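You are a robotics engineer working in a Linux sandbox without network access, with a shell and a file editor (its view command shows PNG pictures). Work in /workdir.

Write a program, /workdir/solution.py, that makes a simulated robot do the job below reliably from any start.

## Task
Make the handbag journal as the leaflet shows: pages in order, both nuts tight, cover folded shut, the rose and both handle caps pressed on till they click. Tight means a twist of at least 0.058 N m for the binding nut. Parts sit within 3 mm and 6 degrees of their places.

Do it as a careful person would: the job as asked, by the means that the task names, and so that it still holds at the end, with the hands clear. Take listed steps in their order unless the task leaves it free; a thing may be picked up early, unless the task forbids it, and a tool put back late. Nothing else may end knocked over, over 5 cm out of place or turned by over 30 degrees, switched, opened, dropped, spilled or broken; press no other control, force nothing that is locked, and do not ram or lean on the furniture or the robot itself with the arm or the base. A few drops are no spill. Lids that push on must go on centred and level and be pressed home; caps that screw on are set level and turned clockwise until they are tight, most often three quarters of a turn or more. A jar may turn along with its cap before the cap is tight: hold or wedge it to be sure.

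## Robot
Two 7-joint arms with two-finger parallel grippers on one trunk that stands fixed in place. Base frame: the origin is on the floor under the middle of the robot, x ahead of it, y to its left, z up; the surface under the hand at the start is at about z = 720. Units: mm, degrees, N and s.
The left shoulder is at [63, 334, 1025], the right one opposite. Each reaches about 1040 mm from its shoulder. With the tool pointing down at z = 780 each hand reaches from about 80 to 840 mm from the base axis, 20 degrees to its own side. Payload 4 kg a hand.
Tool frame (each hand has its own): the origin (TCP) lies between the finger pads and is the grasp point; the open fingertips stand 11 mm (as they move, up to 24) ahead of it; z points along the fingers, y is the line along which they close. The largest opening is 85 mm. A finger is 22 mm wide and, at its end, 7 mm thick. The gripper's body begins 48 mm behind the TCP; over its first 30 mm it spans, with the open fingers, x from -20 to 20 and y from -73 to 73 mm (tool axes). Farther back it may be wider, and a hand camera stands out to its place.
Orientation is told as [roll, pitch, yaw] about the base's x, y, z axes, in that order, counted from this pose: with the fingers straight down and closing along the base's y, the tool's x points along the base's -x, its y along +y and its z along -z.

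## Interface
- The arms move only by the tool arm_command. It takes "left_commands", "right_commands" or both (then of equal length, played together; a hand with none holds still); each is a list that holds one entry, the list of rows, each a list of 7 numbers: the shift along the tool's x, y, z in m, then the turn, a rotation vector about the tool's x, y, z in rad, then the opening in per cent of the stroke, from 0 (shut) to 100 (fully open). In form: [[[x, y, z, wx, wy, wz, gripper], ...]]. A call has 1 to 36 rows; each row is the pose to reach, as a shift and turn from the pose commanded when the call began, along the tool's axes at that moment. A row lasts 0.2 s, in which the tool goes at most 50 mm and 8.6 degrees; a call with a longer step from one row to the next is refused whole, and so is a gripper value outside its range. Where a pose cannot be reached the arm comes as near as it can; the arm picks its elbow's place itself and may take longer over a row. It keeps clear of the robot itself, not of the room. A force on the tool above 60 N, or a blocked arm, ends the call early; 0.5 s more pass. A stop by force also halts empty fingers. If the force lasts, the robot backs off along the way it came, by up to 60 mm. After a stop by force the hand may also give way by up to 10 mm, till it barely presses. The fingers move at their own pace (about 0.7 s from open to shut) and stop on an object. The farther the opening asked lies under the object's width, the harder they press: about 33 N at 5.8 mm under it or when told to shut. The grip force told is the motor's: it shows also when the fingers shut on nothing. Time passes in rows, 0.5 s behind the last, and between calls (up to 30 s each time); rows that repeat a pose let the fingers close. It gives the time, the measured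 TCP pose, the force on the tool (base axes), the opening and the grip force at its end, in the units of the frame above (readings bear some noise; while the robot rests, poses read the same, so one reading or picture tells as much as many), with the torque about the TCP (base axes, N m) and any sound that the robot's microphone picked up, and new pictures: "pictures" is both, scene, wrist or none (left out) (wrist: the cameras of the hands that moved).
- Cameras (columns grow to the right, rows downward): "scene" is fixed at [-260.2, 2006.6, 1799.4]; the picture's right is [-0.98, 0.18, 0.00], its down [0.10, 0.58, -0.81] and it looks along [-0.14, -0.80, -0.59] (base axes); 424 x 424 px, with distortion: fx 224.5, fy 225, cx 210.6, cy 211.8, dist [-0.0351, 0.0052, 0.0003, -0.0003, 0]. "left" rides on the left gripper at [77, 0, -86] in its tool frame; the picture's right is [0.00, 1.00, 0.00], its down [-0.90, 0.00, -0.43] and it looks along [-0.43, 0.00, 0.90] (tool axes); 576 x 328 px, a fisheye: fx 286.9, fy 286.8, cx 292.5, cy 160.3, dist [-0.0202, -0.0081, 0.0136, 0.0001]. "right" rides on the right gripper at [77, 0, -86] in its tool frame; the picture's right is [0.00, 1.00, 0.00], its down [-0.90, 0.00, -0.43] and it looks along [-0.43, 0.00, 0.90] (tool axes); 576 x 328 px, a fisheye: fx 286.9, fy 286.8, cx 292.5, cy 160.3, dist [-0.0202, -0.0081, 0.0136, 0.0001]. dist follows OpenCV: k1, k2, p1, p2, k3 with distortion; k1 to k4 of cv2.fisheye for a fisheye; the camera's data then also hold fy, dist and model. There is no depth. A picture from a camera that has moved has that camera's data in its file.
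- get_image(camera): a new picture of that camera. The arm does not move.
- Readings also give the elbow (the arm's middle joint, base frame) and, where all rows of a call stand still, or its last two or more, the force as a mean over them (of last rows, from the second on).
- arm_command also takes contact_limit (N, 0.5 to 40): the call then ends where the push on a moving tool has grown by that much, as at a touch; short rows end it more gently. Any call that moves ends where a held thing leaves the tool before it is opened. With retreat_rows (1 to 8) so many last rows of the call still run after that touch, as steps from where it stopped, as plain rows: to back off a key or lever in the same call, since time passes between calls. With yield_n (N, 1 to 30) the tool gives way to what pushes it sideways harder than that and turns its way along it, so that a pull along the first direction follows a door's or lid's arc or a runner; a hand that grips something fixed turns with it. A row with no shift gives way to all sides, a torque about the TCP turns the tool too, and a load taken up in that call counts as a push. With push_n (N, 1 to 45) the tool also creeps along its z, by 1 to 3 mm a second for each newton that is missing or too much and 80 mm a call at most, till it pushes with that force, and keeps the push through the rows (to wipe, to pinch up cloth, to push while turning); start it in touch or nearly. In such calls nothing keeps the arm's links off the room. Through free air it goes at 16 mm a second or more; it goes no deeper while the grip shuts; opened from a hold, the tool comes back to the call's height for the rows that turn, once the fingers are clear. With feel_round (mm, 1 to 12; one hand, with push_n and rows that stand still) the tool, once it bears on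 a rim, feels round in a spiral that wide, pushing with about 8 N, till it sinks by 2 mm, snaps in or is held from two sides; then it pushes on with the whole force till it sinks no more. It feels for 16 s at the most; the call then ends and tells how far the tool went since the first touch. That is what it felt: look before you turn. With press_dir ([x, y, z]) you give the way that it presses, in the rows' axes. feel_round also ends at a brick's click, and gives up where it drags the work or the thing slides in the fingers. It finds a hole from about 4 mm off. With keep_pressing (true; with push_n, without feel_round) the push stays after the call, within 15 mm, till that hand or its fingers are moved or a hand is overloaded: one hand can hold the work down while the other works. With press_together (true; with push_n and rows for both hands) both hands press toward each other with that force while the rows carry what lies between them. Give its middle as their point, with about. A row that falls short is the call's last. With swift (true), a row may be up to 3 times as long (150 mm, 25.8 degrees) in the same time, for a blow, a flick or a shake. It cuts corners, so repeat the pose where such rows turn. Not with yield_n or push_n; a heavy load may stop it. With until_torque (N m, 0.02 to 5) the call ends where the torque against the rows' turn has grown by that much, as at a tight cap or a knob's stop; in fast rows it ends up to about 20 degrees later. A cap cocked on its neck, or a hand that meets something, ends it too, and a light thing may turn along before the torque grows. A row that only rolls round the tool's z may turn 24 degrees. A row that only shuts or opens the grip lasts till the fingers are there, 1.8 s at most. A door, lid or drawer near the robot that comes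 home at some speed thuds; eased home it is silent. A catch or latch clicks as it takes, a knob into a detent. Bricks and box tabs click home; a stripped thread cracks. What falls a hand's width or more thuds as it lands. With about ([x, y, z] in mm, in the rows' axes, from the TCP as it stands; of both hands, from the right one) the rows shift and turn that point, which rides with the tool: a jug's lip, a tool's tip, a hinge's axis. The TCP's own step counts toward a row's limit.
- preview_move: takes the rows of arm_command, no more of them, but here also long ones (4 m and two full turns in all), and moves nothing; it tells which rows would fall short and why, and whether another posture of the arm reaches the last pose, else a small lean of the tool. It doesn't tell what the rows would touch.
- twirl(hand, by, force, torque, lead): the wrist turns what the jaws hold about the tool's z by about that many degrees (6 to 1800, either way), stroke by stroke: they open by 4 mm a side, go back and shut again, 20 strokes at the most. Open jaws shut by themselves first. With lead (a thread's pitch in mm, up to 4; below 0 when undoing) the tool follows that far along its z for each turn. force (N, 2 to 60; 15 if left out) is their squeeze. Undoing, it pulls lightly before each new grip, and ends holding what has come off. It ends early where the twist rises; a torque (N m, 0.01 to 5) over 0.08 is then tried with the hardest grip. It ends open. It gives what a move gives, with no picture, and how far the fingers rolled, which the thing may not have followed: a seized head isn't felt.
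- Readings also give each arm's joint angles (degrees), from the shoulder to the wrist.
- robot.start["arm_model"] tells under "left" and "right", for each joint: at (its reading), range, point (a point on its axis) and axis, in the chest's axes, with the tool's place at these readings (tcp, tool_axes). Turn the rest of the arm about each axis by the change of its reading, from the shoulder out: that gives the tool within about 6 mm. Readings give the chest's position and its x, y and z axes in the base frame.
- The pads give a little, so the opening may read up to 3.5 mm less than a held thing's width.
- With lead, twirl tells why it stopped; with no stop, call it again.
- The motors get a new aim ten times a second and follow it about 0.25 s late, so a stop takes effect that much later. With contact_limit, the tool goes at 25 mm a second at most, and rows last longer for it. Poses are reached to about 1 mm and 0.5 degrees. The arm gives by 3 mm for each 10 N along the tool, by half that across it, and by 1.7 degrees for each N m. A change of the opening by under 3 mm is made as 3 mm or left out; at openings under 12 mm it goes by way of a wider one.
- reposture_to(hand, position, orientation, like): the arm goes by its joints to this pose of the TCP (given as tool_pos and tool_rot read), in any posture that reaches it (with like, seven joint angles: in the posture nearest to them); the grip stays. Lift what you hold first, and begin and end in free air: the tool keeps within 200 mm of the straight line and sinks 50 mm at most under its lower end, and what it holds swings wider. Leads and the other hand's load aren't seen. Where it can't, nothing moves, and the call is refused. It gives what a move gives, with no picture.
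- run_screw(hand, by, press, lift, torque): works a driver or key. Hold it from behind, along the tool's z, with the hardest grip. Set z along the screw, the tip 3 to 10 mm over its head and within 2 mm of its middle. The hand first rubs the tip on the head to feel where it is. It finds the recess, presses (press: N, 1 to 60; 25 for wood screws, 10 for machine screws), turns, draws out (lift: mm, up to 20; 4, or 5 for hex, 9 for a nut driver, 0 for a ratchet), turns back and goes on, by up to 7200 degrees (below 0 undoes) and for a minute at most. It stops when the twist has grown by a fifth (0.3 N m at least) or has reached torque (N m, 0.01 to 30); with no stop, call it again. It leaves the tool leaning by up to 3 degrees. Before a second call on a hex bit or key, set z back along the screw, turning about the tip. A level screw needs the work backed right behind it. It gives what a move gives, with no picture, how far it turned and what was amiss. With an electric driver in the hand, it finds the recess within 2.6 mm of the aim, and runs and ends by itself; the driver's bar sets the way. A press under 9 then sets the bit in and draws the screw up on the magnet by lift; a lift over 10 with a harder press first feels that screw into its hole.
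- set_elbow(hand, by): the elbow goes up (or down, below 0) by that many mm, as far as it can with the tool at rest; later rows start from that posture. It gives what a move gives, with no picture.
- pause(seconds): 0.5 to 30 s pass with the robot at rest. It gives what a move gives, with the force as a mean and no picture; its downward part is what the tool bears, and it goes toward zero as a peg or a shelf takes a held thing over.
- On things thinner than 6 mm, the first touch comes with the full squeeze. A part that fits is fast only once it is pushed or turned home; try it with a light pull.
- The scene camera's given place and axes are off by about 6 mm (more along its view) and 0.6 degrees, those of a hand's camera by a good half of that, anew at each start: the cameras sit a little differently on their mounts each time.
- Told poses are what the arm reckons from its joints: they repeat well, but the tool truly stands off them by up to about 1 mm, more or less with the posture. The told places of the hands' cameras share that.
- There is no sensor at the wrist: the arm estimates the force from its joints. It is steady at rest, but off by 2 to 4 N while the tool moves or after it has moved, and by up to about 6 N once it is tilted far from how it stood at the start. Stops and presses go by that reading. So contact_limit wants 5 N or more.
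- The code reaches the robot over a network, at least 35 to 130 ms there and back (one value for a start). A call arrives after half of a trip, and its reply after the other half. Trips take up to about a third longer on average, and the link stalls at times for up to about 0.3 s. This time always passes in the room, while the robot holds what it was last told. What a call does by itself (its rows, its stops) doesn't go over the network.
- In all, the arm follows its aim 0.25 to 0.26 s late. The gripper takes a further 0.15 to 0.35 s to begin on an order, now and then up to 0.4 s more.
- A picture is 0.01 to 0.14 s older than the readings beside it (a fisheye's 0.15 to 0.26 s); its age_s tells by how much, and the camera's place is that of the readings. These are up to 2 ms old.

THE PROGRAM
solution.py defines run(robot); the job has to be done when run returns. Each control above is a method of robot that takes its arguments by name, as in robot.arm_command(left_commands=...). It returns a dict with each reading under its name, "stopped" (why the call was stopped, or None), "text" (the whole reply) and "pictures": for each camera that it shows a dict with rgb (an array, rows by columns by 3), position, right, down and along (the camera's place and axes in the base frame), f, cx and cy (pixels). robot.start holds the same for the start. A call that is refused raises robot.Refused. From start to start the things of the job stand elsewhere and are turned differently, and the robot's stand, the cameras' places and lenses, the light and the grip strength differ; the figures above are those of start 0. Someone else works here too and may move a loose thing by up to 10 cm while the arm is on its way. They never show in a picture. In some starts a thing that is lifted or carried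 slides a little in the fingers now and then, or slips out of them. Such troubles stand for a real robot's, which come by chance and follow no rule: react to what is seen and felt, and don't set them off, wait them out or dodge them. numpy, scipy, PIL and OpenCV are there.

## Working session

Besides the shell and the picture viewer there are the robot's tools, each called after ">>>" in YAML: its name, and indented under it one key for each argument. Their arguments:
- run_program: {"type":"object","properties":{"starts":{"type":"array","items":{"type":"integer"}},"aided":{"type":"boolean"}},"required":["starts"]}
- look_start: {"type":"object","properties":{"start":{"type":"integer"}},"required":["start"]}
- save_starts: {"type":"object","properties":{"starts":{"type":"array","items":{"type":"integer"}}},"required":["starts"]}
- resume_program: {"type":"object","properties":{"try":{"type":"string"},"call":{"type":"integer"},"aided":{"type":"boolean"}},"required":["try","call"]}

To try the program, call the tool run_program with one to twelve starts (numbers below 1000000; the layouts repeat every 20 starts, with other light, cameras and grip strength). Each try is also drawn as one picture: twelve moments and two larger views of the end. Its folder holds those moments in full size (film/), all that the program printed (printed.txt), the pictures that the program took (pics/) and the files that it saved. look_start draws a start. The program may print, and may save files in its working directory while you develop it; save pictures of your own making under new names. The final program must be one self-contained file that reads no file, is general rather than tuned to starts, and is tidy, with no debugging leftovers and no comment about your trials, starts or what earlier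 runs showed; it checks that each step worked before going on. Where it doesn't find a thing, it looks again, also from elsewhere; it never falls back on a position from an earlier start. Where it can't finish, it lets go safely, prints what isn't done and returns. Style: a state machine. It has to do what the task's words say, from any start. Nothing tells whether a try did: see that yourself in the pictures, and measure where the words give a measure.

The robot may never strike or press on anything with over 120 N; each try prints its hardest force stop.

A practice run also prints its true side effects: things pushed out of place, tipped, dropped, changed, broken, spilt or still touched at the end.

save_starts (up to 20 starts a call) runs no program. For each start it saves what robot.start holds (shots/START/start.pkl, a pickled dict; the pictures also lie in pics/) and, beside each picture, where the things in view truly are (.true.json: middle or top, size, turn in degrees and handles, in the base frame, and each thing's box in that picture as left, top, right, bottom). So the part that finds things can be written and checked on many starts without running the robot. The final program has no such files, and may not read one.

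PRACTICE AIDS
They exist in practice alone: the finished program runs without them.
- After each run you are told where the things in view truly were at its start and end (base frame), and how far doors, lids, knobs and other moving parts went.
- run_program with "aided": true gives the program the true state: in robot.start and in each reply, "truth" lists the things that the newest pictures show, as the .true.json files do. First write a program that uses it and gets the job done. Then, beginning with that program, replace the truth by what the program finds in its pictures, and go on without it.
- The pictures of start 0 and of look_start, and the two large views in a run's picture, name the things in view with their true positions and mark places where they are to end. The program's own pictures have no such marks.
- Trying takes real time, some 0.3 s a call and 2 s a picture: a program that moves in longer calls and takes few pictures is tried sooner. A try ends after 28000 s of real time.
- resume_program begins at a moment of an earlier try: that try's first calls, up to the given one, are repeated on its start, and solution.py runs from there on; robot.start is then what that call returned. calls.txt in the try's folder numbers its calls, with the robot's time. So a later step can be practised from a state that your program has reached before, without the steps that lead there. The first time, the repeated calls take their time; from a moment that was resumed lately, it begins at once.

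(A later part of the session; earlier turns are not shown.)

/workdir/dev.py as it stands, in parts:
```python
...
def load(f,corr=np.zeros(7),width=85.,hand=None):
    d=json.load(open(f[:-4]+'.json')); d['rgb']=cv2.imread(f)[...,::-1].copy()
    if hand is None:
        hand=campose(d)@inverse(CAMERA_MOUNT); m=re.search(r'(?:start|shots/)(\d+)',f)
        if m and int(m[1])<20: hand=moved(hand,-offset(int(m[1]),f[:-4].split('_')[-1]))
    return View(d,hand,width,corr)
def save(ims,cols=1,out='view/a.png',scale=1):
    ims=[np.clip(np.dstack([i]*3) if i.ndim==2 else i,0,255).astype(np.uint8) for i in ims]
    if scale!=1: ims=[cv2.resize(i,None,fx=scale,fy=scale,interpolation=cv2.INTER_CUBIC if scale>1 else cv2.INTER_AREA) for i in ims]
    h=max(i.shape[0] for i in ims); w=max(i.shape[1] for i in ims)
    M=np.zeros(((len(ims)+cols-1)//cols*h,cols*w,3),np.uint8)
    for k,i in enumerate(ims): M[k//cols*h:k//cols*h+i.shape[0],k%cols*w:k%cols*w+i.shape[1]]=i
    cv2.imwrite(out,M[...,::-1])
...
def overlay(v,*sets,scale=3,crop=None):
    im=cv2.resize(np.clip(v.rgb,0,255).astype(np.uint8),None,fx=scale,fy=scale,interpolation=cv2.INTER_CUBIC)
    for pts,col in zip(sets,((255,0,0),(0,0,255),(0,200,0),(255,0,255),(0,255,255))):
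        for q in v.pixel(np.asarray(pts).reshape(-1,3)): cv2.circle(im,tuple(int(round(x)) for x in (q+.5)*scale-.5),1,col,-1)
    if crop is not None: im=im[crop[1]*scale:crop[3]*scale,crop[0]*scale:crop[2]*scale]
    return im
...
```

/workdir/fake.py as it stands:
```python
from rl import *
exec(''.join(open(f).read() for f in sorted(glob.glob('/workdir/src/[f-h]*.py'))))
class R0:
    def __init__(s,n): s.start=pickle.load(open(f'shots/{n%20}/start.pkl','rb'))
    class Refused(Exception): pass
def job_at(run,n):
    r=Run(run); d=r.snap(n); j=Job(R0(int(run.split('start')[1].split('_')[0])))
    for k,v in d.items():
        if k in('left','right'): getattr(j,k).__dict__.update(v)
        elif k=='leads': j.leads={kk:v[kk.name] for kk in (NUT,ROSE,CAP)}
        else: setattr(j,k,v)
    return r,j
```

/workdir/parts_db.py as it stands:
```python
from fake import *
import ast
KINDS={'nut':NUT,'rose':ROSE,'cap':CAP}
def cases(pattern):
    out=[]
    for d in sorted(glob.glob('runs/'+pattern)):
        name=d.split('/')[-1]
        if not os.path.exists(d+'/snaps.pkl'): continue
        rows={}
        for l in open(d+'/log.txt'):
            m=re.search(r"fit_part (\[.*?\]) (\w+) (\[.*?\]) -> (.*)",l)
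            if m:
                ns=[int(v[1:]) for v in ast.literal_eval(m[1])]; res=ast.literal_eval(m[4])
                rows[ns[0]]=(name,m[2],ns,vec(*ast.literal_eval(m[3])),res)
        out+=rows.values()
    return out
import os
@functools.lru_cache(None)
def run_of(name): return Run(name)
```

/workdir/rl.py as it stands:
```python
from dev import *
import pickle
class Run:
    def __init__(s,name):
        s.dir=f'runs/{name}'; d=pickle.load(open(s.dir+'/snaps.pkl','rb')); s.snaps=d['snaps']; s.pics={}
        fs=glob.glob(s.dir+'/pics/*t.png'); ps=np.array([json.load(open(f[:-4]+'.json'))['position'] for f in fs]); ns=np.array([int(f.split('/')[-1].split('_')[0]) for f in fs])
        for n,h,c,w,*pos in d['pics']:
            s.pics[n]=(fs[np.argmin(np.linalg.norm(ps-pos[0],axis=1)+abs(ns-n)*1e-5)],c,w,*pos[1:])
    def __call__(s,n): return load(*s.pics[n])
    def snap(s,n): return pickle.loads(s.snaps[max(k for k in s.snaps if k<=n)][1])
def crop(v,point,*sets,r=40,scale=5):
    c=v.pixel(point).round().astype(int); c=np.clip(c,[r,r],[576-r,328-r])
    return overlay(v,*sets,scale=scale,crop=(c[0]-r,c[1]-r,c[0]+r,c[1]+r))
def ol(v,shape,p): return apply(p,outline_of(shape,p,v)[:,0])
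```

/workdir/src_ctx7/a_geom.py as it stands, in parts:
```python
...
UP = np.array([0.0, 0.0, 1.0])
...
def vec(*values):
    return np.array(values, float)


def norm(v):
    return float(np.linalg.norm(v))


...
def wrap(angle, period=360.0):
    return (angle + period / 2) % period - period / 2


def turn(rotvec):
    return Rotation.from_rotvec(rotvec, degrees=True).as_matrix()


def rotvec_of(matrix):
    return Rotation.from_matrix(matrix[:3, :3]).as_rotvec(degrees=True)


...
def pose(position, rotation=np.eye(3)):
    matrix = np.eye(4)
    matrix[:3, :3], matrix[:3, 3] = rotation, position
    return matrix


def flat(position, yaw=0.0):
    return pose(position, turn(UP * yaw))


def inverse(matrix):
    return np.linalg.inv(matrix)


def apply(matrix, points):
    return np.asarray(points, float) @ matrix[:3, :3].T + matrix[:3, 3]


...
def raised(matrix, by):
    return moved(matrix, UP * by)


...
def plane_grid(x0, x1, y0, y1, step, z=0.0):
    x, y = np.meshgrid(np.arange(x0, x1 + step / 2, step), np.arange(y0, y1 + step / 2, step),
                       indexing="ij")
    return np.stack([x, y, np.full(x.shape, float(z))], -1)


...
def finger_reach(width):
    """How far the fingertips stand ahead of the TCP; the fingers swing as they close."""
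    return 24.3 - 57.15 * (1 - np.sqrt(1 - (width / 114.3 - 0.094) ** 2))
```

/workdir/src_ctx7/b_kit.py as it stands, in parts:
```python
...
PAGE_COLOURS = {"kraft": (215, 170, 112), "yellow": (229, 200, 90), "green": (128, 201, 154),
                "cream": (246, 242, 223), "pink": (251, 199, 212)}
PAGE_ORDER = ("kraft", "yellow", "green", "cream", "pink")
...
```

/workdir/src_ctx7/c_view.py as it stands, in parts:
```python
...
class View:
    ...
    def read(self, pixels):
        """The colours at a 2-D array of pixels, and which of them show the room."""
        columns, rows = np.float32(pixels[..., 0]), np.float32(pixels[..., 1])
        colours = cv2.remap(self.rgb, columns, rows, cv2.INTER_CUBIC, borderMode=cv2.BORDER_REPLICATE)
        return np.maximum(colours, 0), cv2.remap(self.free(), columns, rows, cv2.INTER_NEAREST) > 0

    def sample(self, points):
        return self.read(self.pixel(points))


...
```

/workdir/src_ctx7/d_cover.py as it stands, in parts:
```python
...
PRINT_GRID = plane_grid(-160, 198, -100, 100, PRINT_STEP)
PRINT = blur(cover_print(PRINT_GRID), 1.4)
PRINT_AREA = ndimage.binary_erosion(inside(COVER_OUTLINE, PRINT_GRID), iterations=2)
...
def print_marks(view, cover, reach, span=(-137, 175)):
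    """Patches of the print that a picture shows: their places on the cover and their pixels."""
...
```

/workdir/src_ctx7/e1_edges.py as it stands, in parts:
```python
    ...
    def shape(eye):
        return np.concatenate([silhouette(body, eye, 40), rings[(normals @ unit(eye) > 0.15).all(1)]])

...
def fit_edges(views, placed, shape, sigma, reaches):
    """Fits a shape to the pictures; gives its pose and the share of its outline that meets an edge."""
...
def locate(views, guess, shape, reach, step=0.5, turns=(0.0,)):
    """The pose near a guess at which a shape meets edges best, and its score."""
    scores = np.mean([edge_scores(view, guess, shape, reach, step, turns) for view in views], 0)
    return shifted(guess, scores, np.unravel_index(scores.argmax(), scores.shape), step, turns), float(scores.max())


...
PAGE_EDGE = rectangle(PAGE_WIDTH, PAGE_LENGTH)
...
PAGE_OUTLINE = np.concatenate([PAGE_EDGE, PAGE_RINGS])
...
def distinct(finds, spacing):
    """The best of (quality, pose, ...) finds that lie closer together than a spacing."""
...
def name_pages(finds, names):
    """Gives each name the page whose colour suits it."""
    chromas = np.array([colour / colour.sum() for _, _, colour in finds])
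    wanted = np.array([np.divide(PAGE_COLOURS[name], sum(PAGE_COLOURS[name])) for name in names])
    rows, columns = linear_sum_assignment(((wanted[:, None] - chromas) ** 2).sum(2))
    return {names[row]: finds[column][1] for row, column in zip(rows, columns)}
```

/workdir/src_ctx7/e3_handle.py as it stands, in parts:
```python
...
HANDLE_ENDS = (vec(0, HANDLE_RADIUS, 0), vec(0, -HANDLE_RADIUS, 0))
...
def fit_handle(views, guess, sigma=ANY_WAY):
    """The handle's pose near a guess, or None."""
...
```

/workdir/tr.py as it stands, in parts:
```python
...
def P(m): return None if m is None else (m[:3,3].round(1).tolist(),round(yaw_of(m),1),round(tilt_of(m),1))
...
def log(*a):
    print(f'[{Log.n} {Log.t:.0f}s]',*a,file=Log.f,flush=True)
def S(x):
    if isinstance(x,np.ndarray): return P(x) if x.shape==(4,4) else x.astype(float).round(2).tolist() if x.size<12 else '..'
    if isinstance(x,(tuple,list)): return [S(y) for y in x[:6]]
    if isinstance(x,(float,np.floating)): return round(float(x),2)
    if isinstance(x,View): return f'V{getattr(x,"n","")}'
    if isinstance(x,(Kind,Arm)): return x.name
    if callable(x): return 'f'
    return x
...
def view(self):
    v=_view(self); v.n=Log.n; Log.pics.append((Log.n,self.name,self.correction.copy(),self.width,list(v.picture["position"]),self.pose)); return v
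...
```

View /workdir/view/a.png

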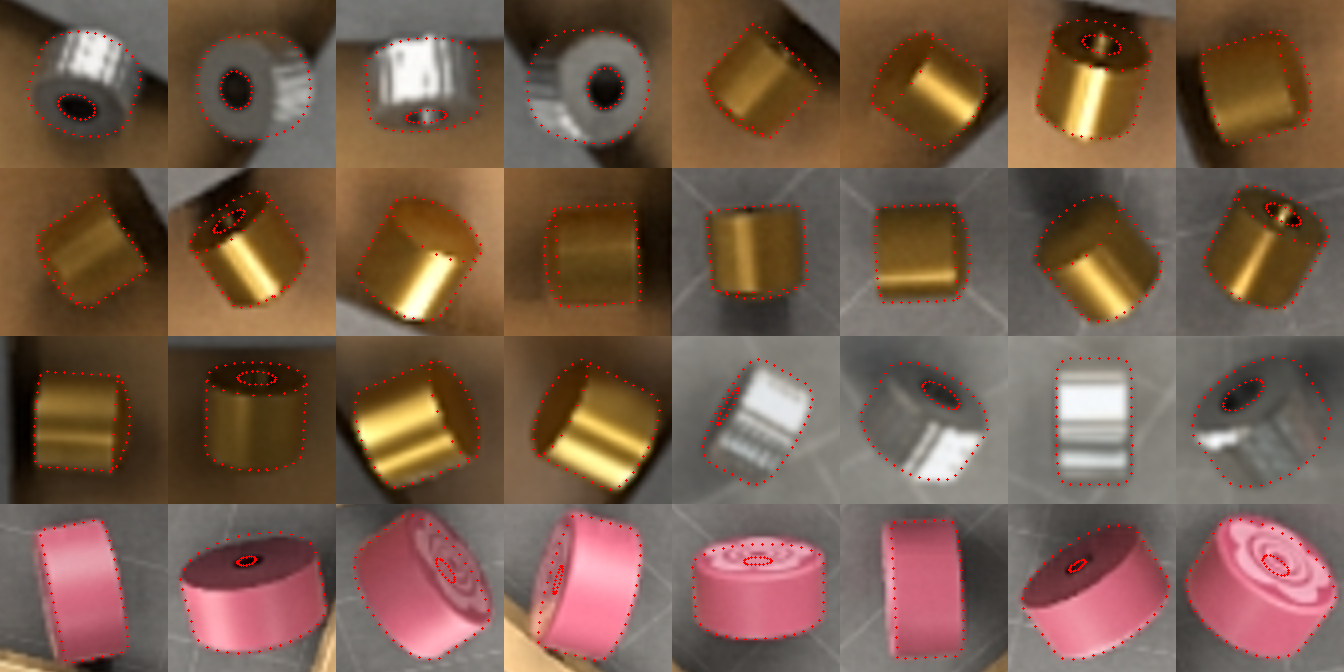

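```bash
cd /workdir && cat > t.py <<'EOF'
from fake import *
def pivot(view,guess,rv):
    g=view.hand@pose(UP*(finger_reach(view.width)-4)); return g@pose((0,0,0),turn(rv))@inverse(g)@guess
def rel(v,a,b):
    g=v.hand@pose(UP*(finger_reach(v.width)-4)); d=inverse(g)@b@inverse(a)@g; return d[:3,3].round(1),rotvec_of(d).round(1)
r=Run('026_start28'); v=r(68); g=flat((546.8,13.1,769.1),89.1)
sh=lambda e:PAGE_OUTLINE
F=[(locate([v],raised(pivot(v,g,(0,p,0)),z),sh,5),p,z) for p in range(-15,16,2) for z in (-4,-2,0,2)]
F.sort(key=lambda f:-f[0][1]); print([(round(f[0][1],2),f[1],f[2]) for f in F[:5]])
p,met=fit_edges([v],F[0][0][0],sh,(10,10,2,2,2,5),(1.2,.8,.8)); print(P(p),met,rel(v,g,p),locate([v],p,sh,.5)[1])
ims=[overlay(v,apply(p,PAGE_OUTLINE[:,0]),scale=2,crop=(150,0,440,290))]
r=Run('026_start23'); v=r(384); g=flat((508.6,58.3,761.7),96.3); t=time.time()
F=[(locate([v],pivot(v,g,(a,p,0)),handle_shape,4,1.0),a,p) for p in range(-24,25,6) for a in range(-24,25,6)]
F.sort(key=lambda f:-f[0][1]); print([(round(f[0][1],2),f[1],f[2]) for f in F[:5]],time.time()-t)
p=fit_handle([v],F[0][0][0],(5,5,2,4,4,3)); print(P(p),rel(v,g,p),apply(p,HANDLE_ENDS))
p2=fit_handle([v],g,(5,5,10,15,15,3)); print(P(p2))
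ims+=[overlay(v,ol(v,handle_shape,p),scale=2,crop=(50,0,380,328))]
save(ims,2)
EOF
python t.py
```

```text
[(0.58, -3, -2), (0.57, -5, -2), (0.53, -5, 0), (0.52, -7, 0), (0.51, -3, 0)]
([548.08, 12.87, 765.17], 89.12, 3.83) 1.0 (array([1.3, 0.2, 1.3]), array([ 0.1, -3.8, -0. ])) 0.5953522324562073
[(0.27, -6, 0), (0.26, -12, 0), (0.25, 24, -18), (0.24, -6, -6), (0.23, -18, 6)] 2.3277640342712402
([510.63, 56.16, 749.37], 95.89, 9.33) (array([-0. ,  1.8, -2.9]), array([-9.1, -2.2,  0.1])) [[443.22  48.51 744.71]
 [578.04  63.81 754.03]]
None
```

View /workdir/view/a.png

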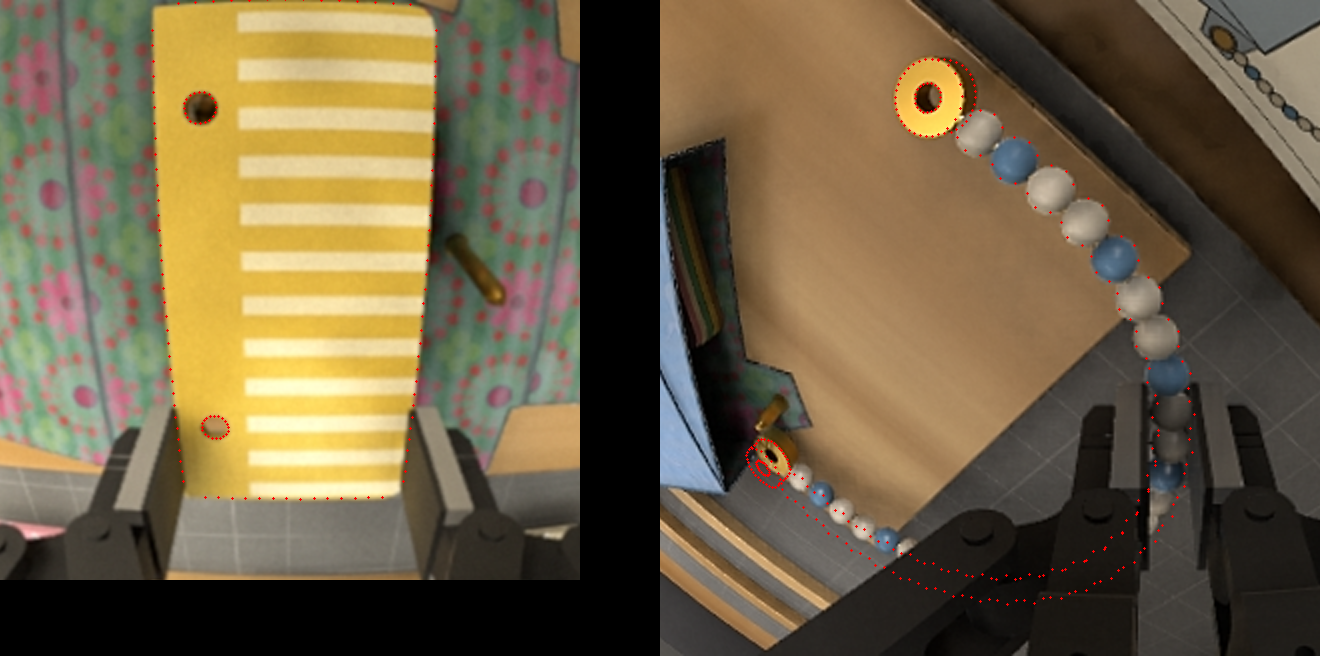

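```bash
cd /workdir && cat > t.py <<'EOF'
from parts_db import *
D={n:[] for n in PAGE_ORDER}; D['bare']=[]; S=[]
def hs(c):
    h,s,v=cv2.cvtColor(np.float32([[c]]),cv2.COLOR_RGB2HSV)[0,0]; return (wrap(h),s,v)
for d in sorted(glob.glob('runs/02[56]*')):
    name=d.split('/')[-1]
    if name.endswith(('t21','t28','t32')): continue
    r=run_of(name); k=0; first=True
    for l in open(d+'/log.txt'):
        m=re.search(r"fit_page V(\d+) \((\[.*?\]), (\S+), \S+\) -> \((\[.*?\]), (\S+), ",l)
        if not m: continue
        g=ast.literal_eval(m[2]); p=flat(ast.literal_eval(m[4]),float(m[5])); v=r(int(m[1]))
        c,seen=v.sample(apply(p,plane_grid(13,24,-26,26,1))); c=np.median(c,(0,1))
        seat=r.snap(int(m[1])-1); nm=seat['missing_pages'][0]
        D[nm].append(hs(c))
        if g[0]>seat['cover'][0,3]-50 and g[2]<755:
            S.append((round(locate([v],p,lambda e:PAGE_EDGE,.5)[1],2),name[2:],int(m[1])))
            if nm=='kraft': D['bare']+=[hs(np.median(v.sample(apply(p@pose((dx,0,0)),plane_grid(13,24,-26,26,1)))[0],(0,1))) for dx in (62,-62)]
for n,x in D.items(): print(n,len(x),np.percentile(x,[0,5,95,100],axis=0).T.round(2).tolist())
print(sorted(S)[:8],len(S))
v=run_of('026_start21')(60); print(locate([v],flat((609.8,193.1,737.3),91.2),lambda e:PAGE_EDGE,.5)[1])
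# aliasing
def share(v,c):
    n=len(print_marks(v,c,2.5)[0]); seen=v.sample(apply(c,PRINT_GRID))[1]
    t=sum(PRINT_AREA[i-20:i+21,j-20:j+21].all() and seen[i-20:i+21,j-20:j+21].all() for i in range(70,PRINT.shape[0]-65,24) for j in range(68,PRINT.shape[1]-65,24)); return n,t
r=run_of('026_start28')
for n,c in ((52,flat((546.1,-7.2,735),89.1)),(59,flat((546.1,-7.2,735),89.1)),(79,flat((535.7,-10,735),85.1)),(82,flat((535.5,-9.9,735),85.1)),(91,flat((535.6,-10.6,735),85.1)),(98,flat((535.3,-13.4,735),86))):
    v=r(n); print(n,share(v,c),[len(print_marks(v,c@pose(s),2.5)[0]) for s in ((62,0,0),(-62,0,0),(31,31,0),(-31,31,0),(31,-31,0),(-31,-31,0),(0,62,0),(0,-62,0))])
EOF
python t.py
```

```text
kraft 45 [[27.56, 28.43, 34.83, 35.7], [0.44, 0.47, 0.6, 0.61], [66.08, 100.21, 209.21, 222.74]]
yellow 45 [[38.82, 40.14, 48.99, 54.57], [0.5, 0.58, 0.73, 0.74], [92.1, 112.89, 251.73, 253.48]]
green 42 [[119.99, 127.44, 148.9, 149.56], [0.34, 0.35, 0.45, 0.47], [50.83, 80.57, 218.92, 240.07]]
cream 42 [[31.84, 32.64, 69.47, 100.28], [0.0, 0.02, 0.3, 0.33], [91.94, 140.91, 254.8, 254.85]]
pink 48 [[-51.85, -25.81, 39.83, 42.62], [0.06, 0.15, 0.39, 0.43], [84.08, 142.38, 254.61, 254.76]]
bare 30 [[48.38, 59.92, 148.12, 156.49], [0.09, 0.1, 0.2, 0.22], [55.42, 71.51, 186.89, 193.93]]
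[(0.38, '6_start37', 80), (0.41, '6_start23', 63), (0.41, '6_start39', 48), (0.42, '5_start5', 46), (0.43, '5_start5', 74), (0.43, '6_start37', 48), (0.43, '6_start39', 80), (0.44, '5_start16', 47)] 76
0.1590655893087387
52 (127, np.int64(180)) [44, 33, 34, 43, 35, 45, 44, 52]
59 (139, np.int64(188)) [40, 37, 37, 47, 35, 44, 55, 54]
79 (57, np.int64(193)) [60, 184, 35, 56, 36, 63, 24, 27]
82 (49, np.int64(119)) [56, 107, 37, 56, 38, 33, 27, 21]
91 (31, np.int64(179)) [27, 109, 6, 44, 7, 51, 14, 14]
98 (33, np.int64(188)) [37, 126, 13, 60, 13, 57, 14, 14]
```

```bash
cd /workdir && cat > t.py <<'EOF'
from parts_db import *
rows=[]
for d in sorted(glob.glob('runs/02[56]*')):
    name=d.split('/')[-1]
    if name.endswith(('t21','t28','t32')): continue
    r=run_of(name); L=open(d+'/log.txt').read().split('\n')
    finds=[]; refs=None
    for l in L:
        m=re.search(r"spot_pages V(\d+) -> (.*)",l)
        if m:
            new=[(q,flat(p[0],p[1]),vec(*c)) for q,p,c in ast.literal_eval(m[2])]
            if refs is None: finds+=new
        m=re.search(r"fit_page V(\d+) \((\[.*?\]), (\S+), \S+\) -> \((\[.*?\]), (\S+), ",l)
        if not m: continue
        if refs is None:
            fs=distinct(finds,25); nm=name_pages(fs,PAGE_ORDER); refs={n:[f[2] for f in fs if f[1] is p][0] for n,p in nm.items()}
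        p=flat(ast.literal_eval(m[4]),float(m[5])); v=r(int(m[1]))
        c=np.median(v.sample(apply(p,plane_grid(13,24,-26,26,1)))[0],(0,1))
        rows.append((name,int(m[1]),r.snap(int(m[1])-1)['missing_pages'][0],c,refs))
pickle.dump(rows,open('pagecols.pkl','wb'))
EOF
python t.py; cat > t2.py <<'EOF'
from dev import *
rows=pickle.load(open('pagecols.pkl','rb'))
def chroma(c): return c/c.sum()
def shade(c):
    d=vec(c[0]-c[1],c[1]-c[2]); s=norm(d)/c.max(); return d/ (norm(d)+0.05*c.max()) *(0.5+s)
def shade2(c):
    d=vec(c[0]-c[1],c[1]-c[2])/c.max(); return d/np.sqrt(norm(d)+1e-3)
for f in (chroma,shade,shade2):
  for nominal in (0,1):
    out=[]
    for name,n,nm,c,refs in rows:
        if nominal: refs={k:vec(*v) for k,v in PAGE_COLOURS.items()}
        ds={k:norm(f(c)-f(v)) for k,v in refs.items()}; o=min((k for k in ds if k!=nm),key=ds.get)
        out.append((round(ds[nm]/ds[o],2),name[2]+name[9:],n,nm[:2],o[:2]))
    print(f.__name__,nominal,sorted(out)[::-1][:10])
EOF
python t2.py
```

```text
chroma 0 [(37.78, '630', 126, 'pi', 'cr'), (15.68, '630', 129, 'pi', 'cr'), (4.0, '629', 111, 'pi', 'cr'), (3.42, '629', 108, 'pi', 'cr'), (1.15, '637', 105, 'pi', 'kr'), (1.03, '637', 112, 'pi', 'cr'), (1.03, '55', 41, 'kr', 'ye'), (0.84, '50', 115, 'pi', 'cr'), (0.83, '50', 120, 'pi', 'cr'), (0.82, '637', 41, 'kr', 'ye')]
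chroma 1 [(3.65, '629', 111, 'pi', 'cr'), (2.99, '629', 108, 'pi', 'cr'), (2.7, '630', 126, 'pi', 'cr'), (2.36, '630', 129, 'pi', 'cr'), (1.97, '637', 99, 'pi', 'cr'), (1.4, '50', 109, 'pi', 'cr'), (1.25, '623', 111, 'cr', 'kr'), (1.12, '623', 127, 'pi', 'kr'), (1.12, '623', 104, 'cr', 'kr'), (1.09, '623', 120, 'pi', 'kr')]
shade 0 [(69.21, '630', 126, 'pi', 'cr'), (31.33, '630', 129, 'pi', 'cr'), (4.06, '629', 111, 'pi', 'cr'), (3.88, '629', 108, 'pi', 'cr'), (1.14, '513', 88, 'cr', 'kr'), (0.97, '513', 77, 'cr', 'kr'), (0.95, '513', 83, 'cr', 'kr'), (0.75, '52', 110, 'cr', 'kr'), (0.62, '55', 83, 'cr', 'kr'), (0.58, '637', 105, 'pi', 'kr')]
shade 1 [(5.81, '630', 126, 'pi', 'cr'), (5.51, '629', 111, 'pi', 'cr'), (5.28, '630', 129, 'pi', 'cr'), (5.14, '629', 108, 'pi', 'cr'), (2.48, '623', 111, 'cr', 'kr'), (2.28, '623', 104, 'cr', 'kr'), (1.98, '623', 98, 'cr', 'kr'), (1.15, '52', 110, 'cr', 'kr'), (1.1, '637', 89, 'cr', 'kr'), (0.97, '637', 83, 'cr', 'kr')]
shade2 0 [(67.98, '630', 126, 'pi', 'cr'), (30.54, '630', 129, 'pi', 'cr'), (4.11, '629', 111, 'pi', 'cr'), (3.93, '629', 108, 'pi', 'cr'), (1.12, '513', 88, 'cr', 'kr'), (0.95, '513', 77, 'cr', 'kr'), (0.93, '513', 83, 'cr', 'kr'), (0.76, '52', 110, 'cr', 'kr'), (0.63, '55', 83, 'cr', 'kr'), (0.59, '637', 105, 'pi', 'kr')]
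shade2 1 [(5.83, '630', 126, 'pi', 'cr'), (5.57, '629', 111, 'pi', 'cr'), (5.28, '630', 129, 'pi', 'cr'), (5.18, '629', 108, 'pi', 'cr'), (2.55, '623', 111, 'cr', 'kr'), (2.34, '623', 104, 'cr', 'kr'), (2.02, '623', 98, 'cr', 'kr'), (1.17, '52', 110, 'cr', 'kr'), (1.12, '637', 89, 'cr', 'kr'), (0.98, '637', 83, 'cr', 'kr')]
```

```bash
cd /workdir && ls && wc -l src/*.py
```

```text
ba.py
base.py
cal6.npy
cal6_0.npy
cal6_1.npy
cam.py
cover_ortho.png
data.py
dbg.py
dev.py
e1.py
e2.py
e3.py
e4.py
e5.py
e6.py
e7.py
ed.py
fake.py
lg.sh
m1.py
m2.py
m3.py
mk.sh
mont.py
opt.py
pagecols.pkl
parts_db.py
pics
res.py
rl.py
runs
shots
solution.py
src
src_ctx3
src_ctx4
src_ctx5
src_ctx6
src_ctx7
start0
sub.py
t.py
t1.py
t10.py
t2.py
t3.py
t4.py
t5.py
t6.py
t7.py
t8.py
t9.py
tab.py
tr.py
view
x1.py
x2.py
  135 src/a_geom.py
   48 src/b_kit.py
  156 src/c_view.py
  135 src/d_cover.py
  169 src/e1_edges.py
  130 src/e2_parts.py
  108 src/e3_handle.py
  262 src/f_arm.py
  418 src/g_bench.py
  328 src/h_job.py
 1889 total
```

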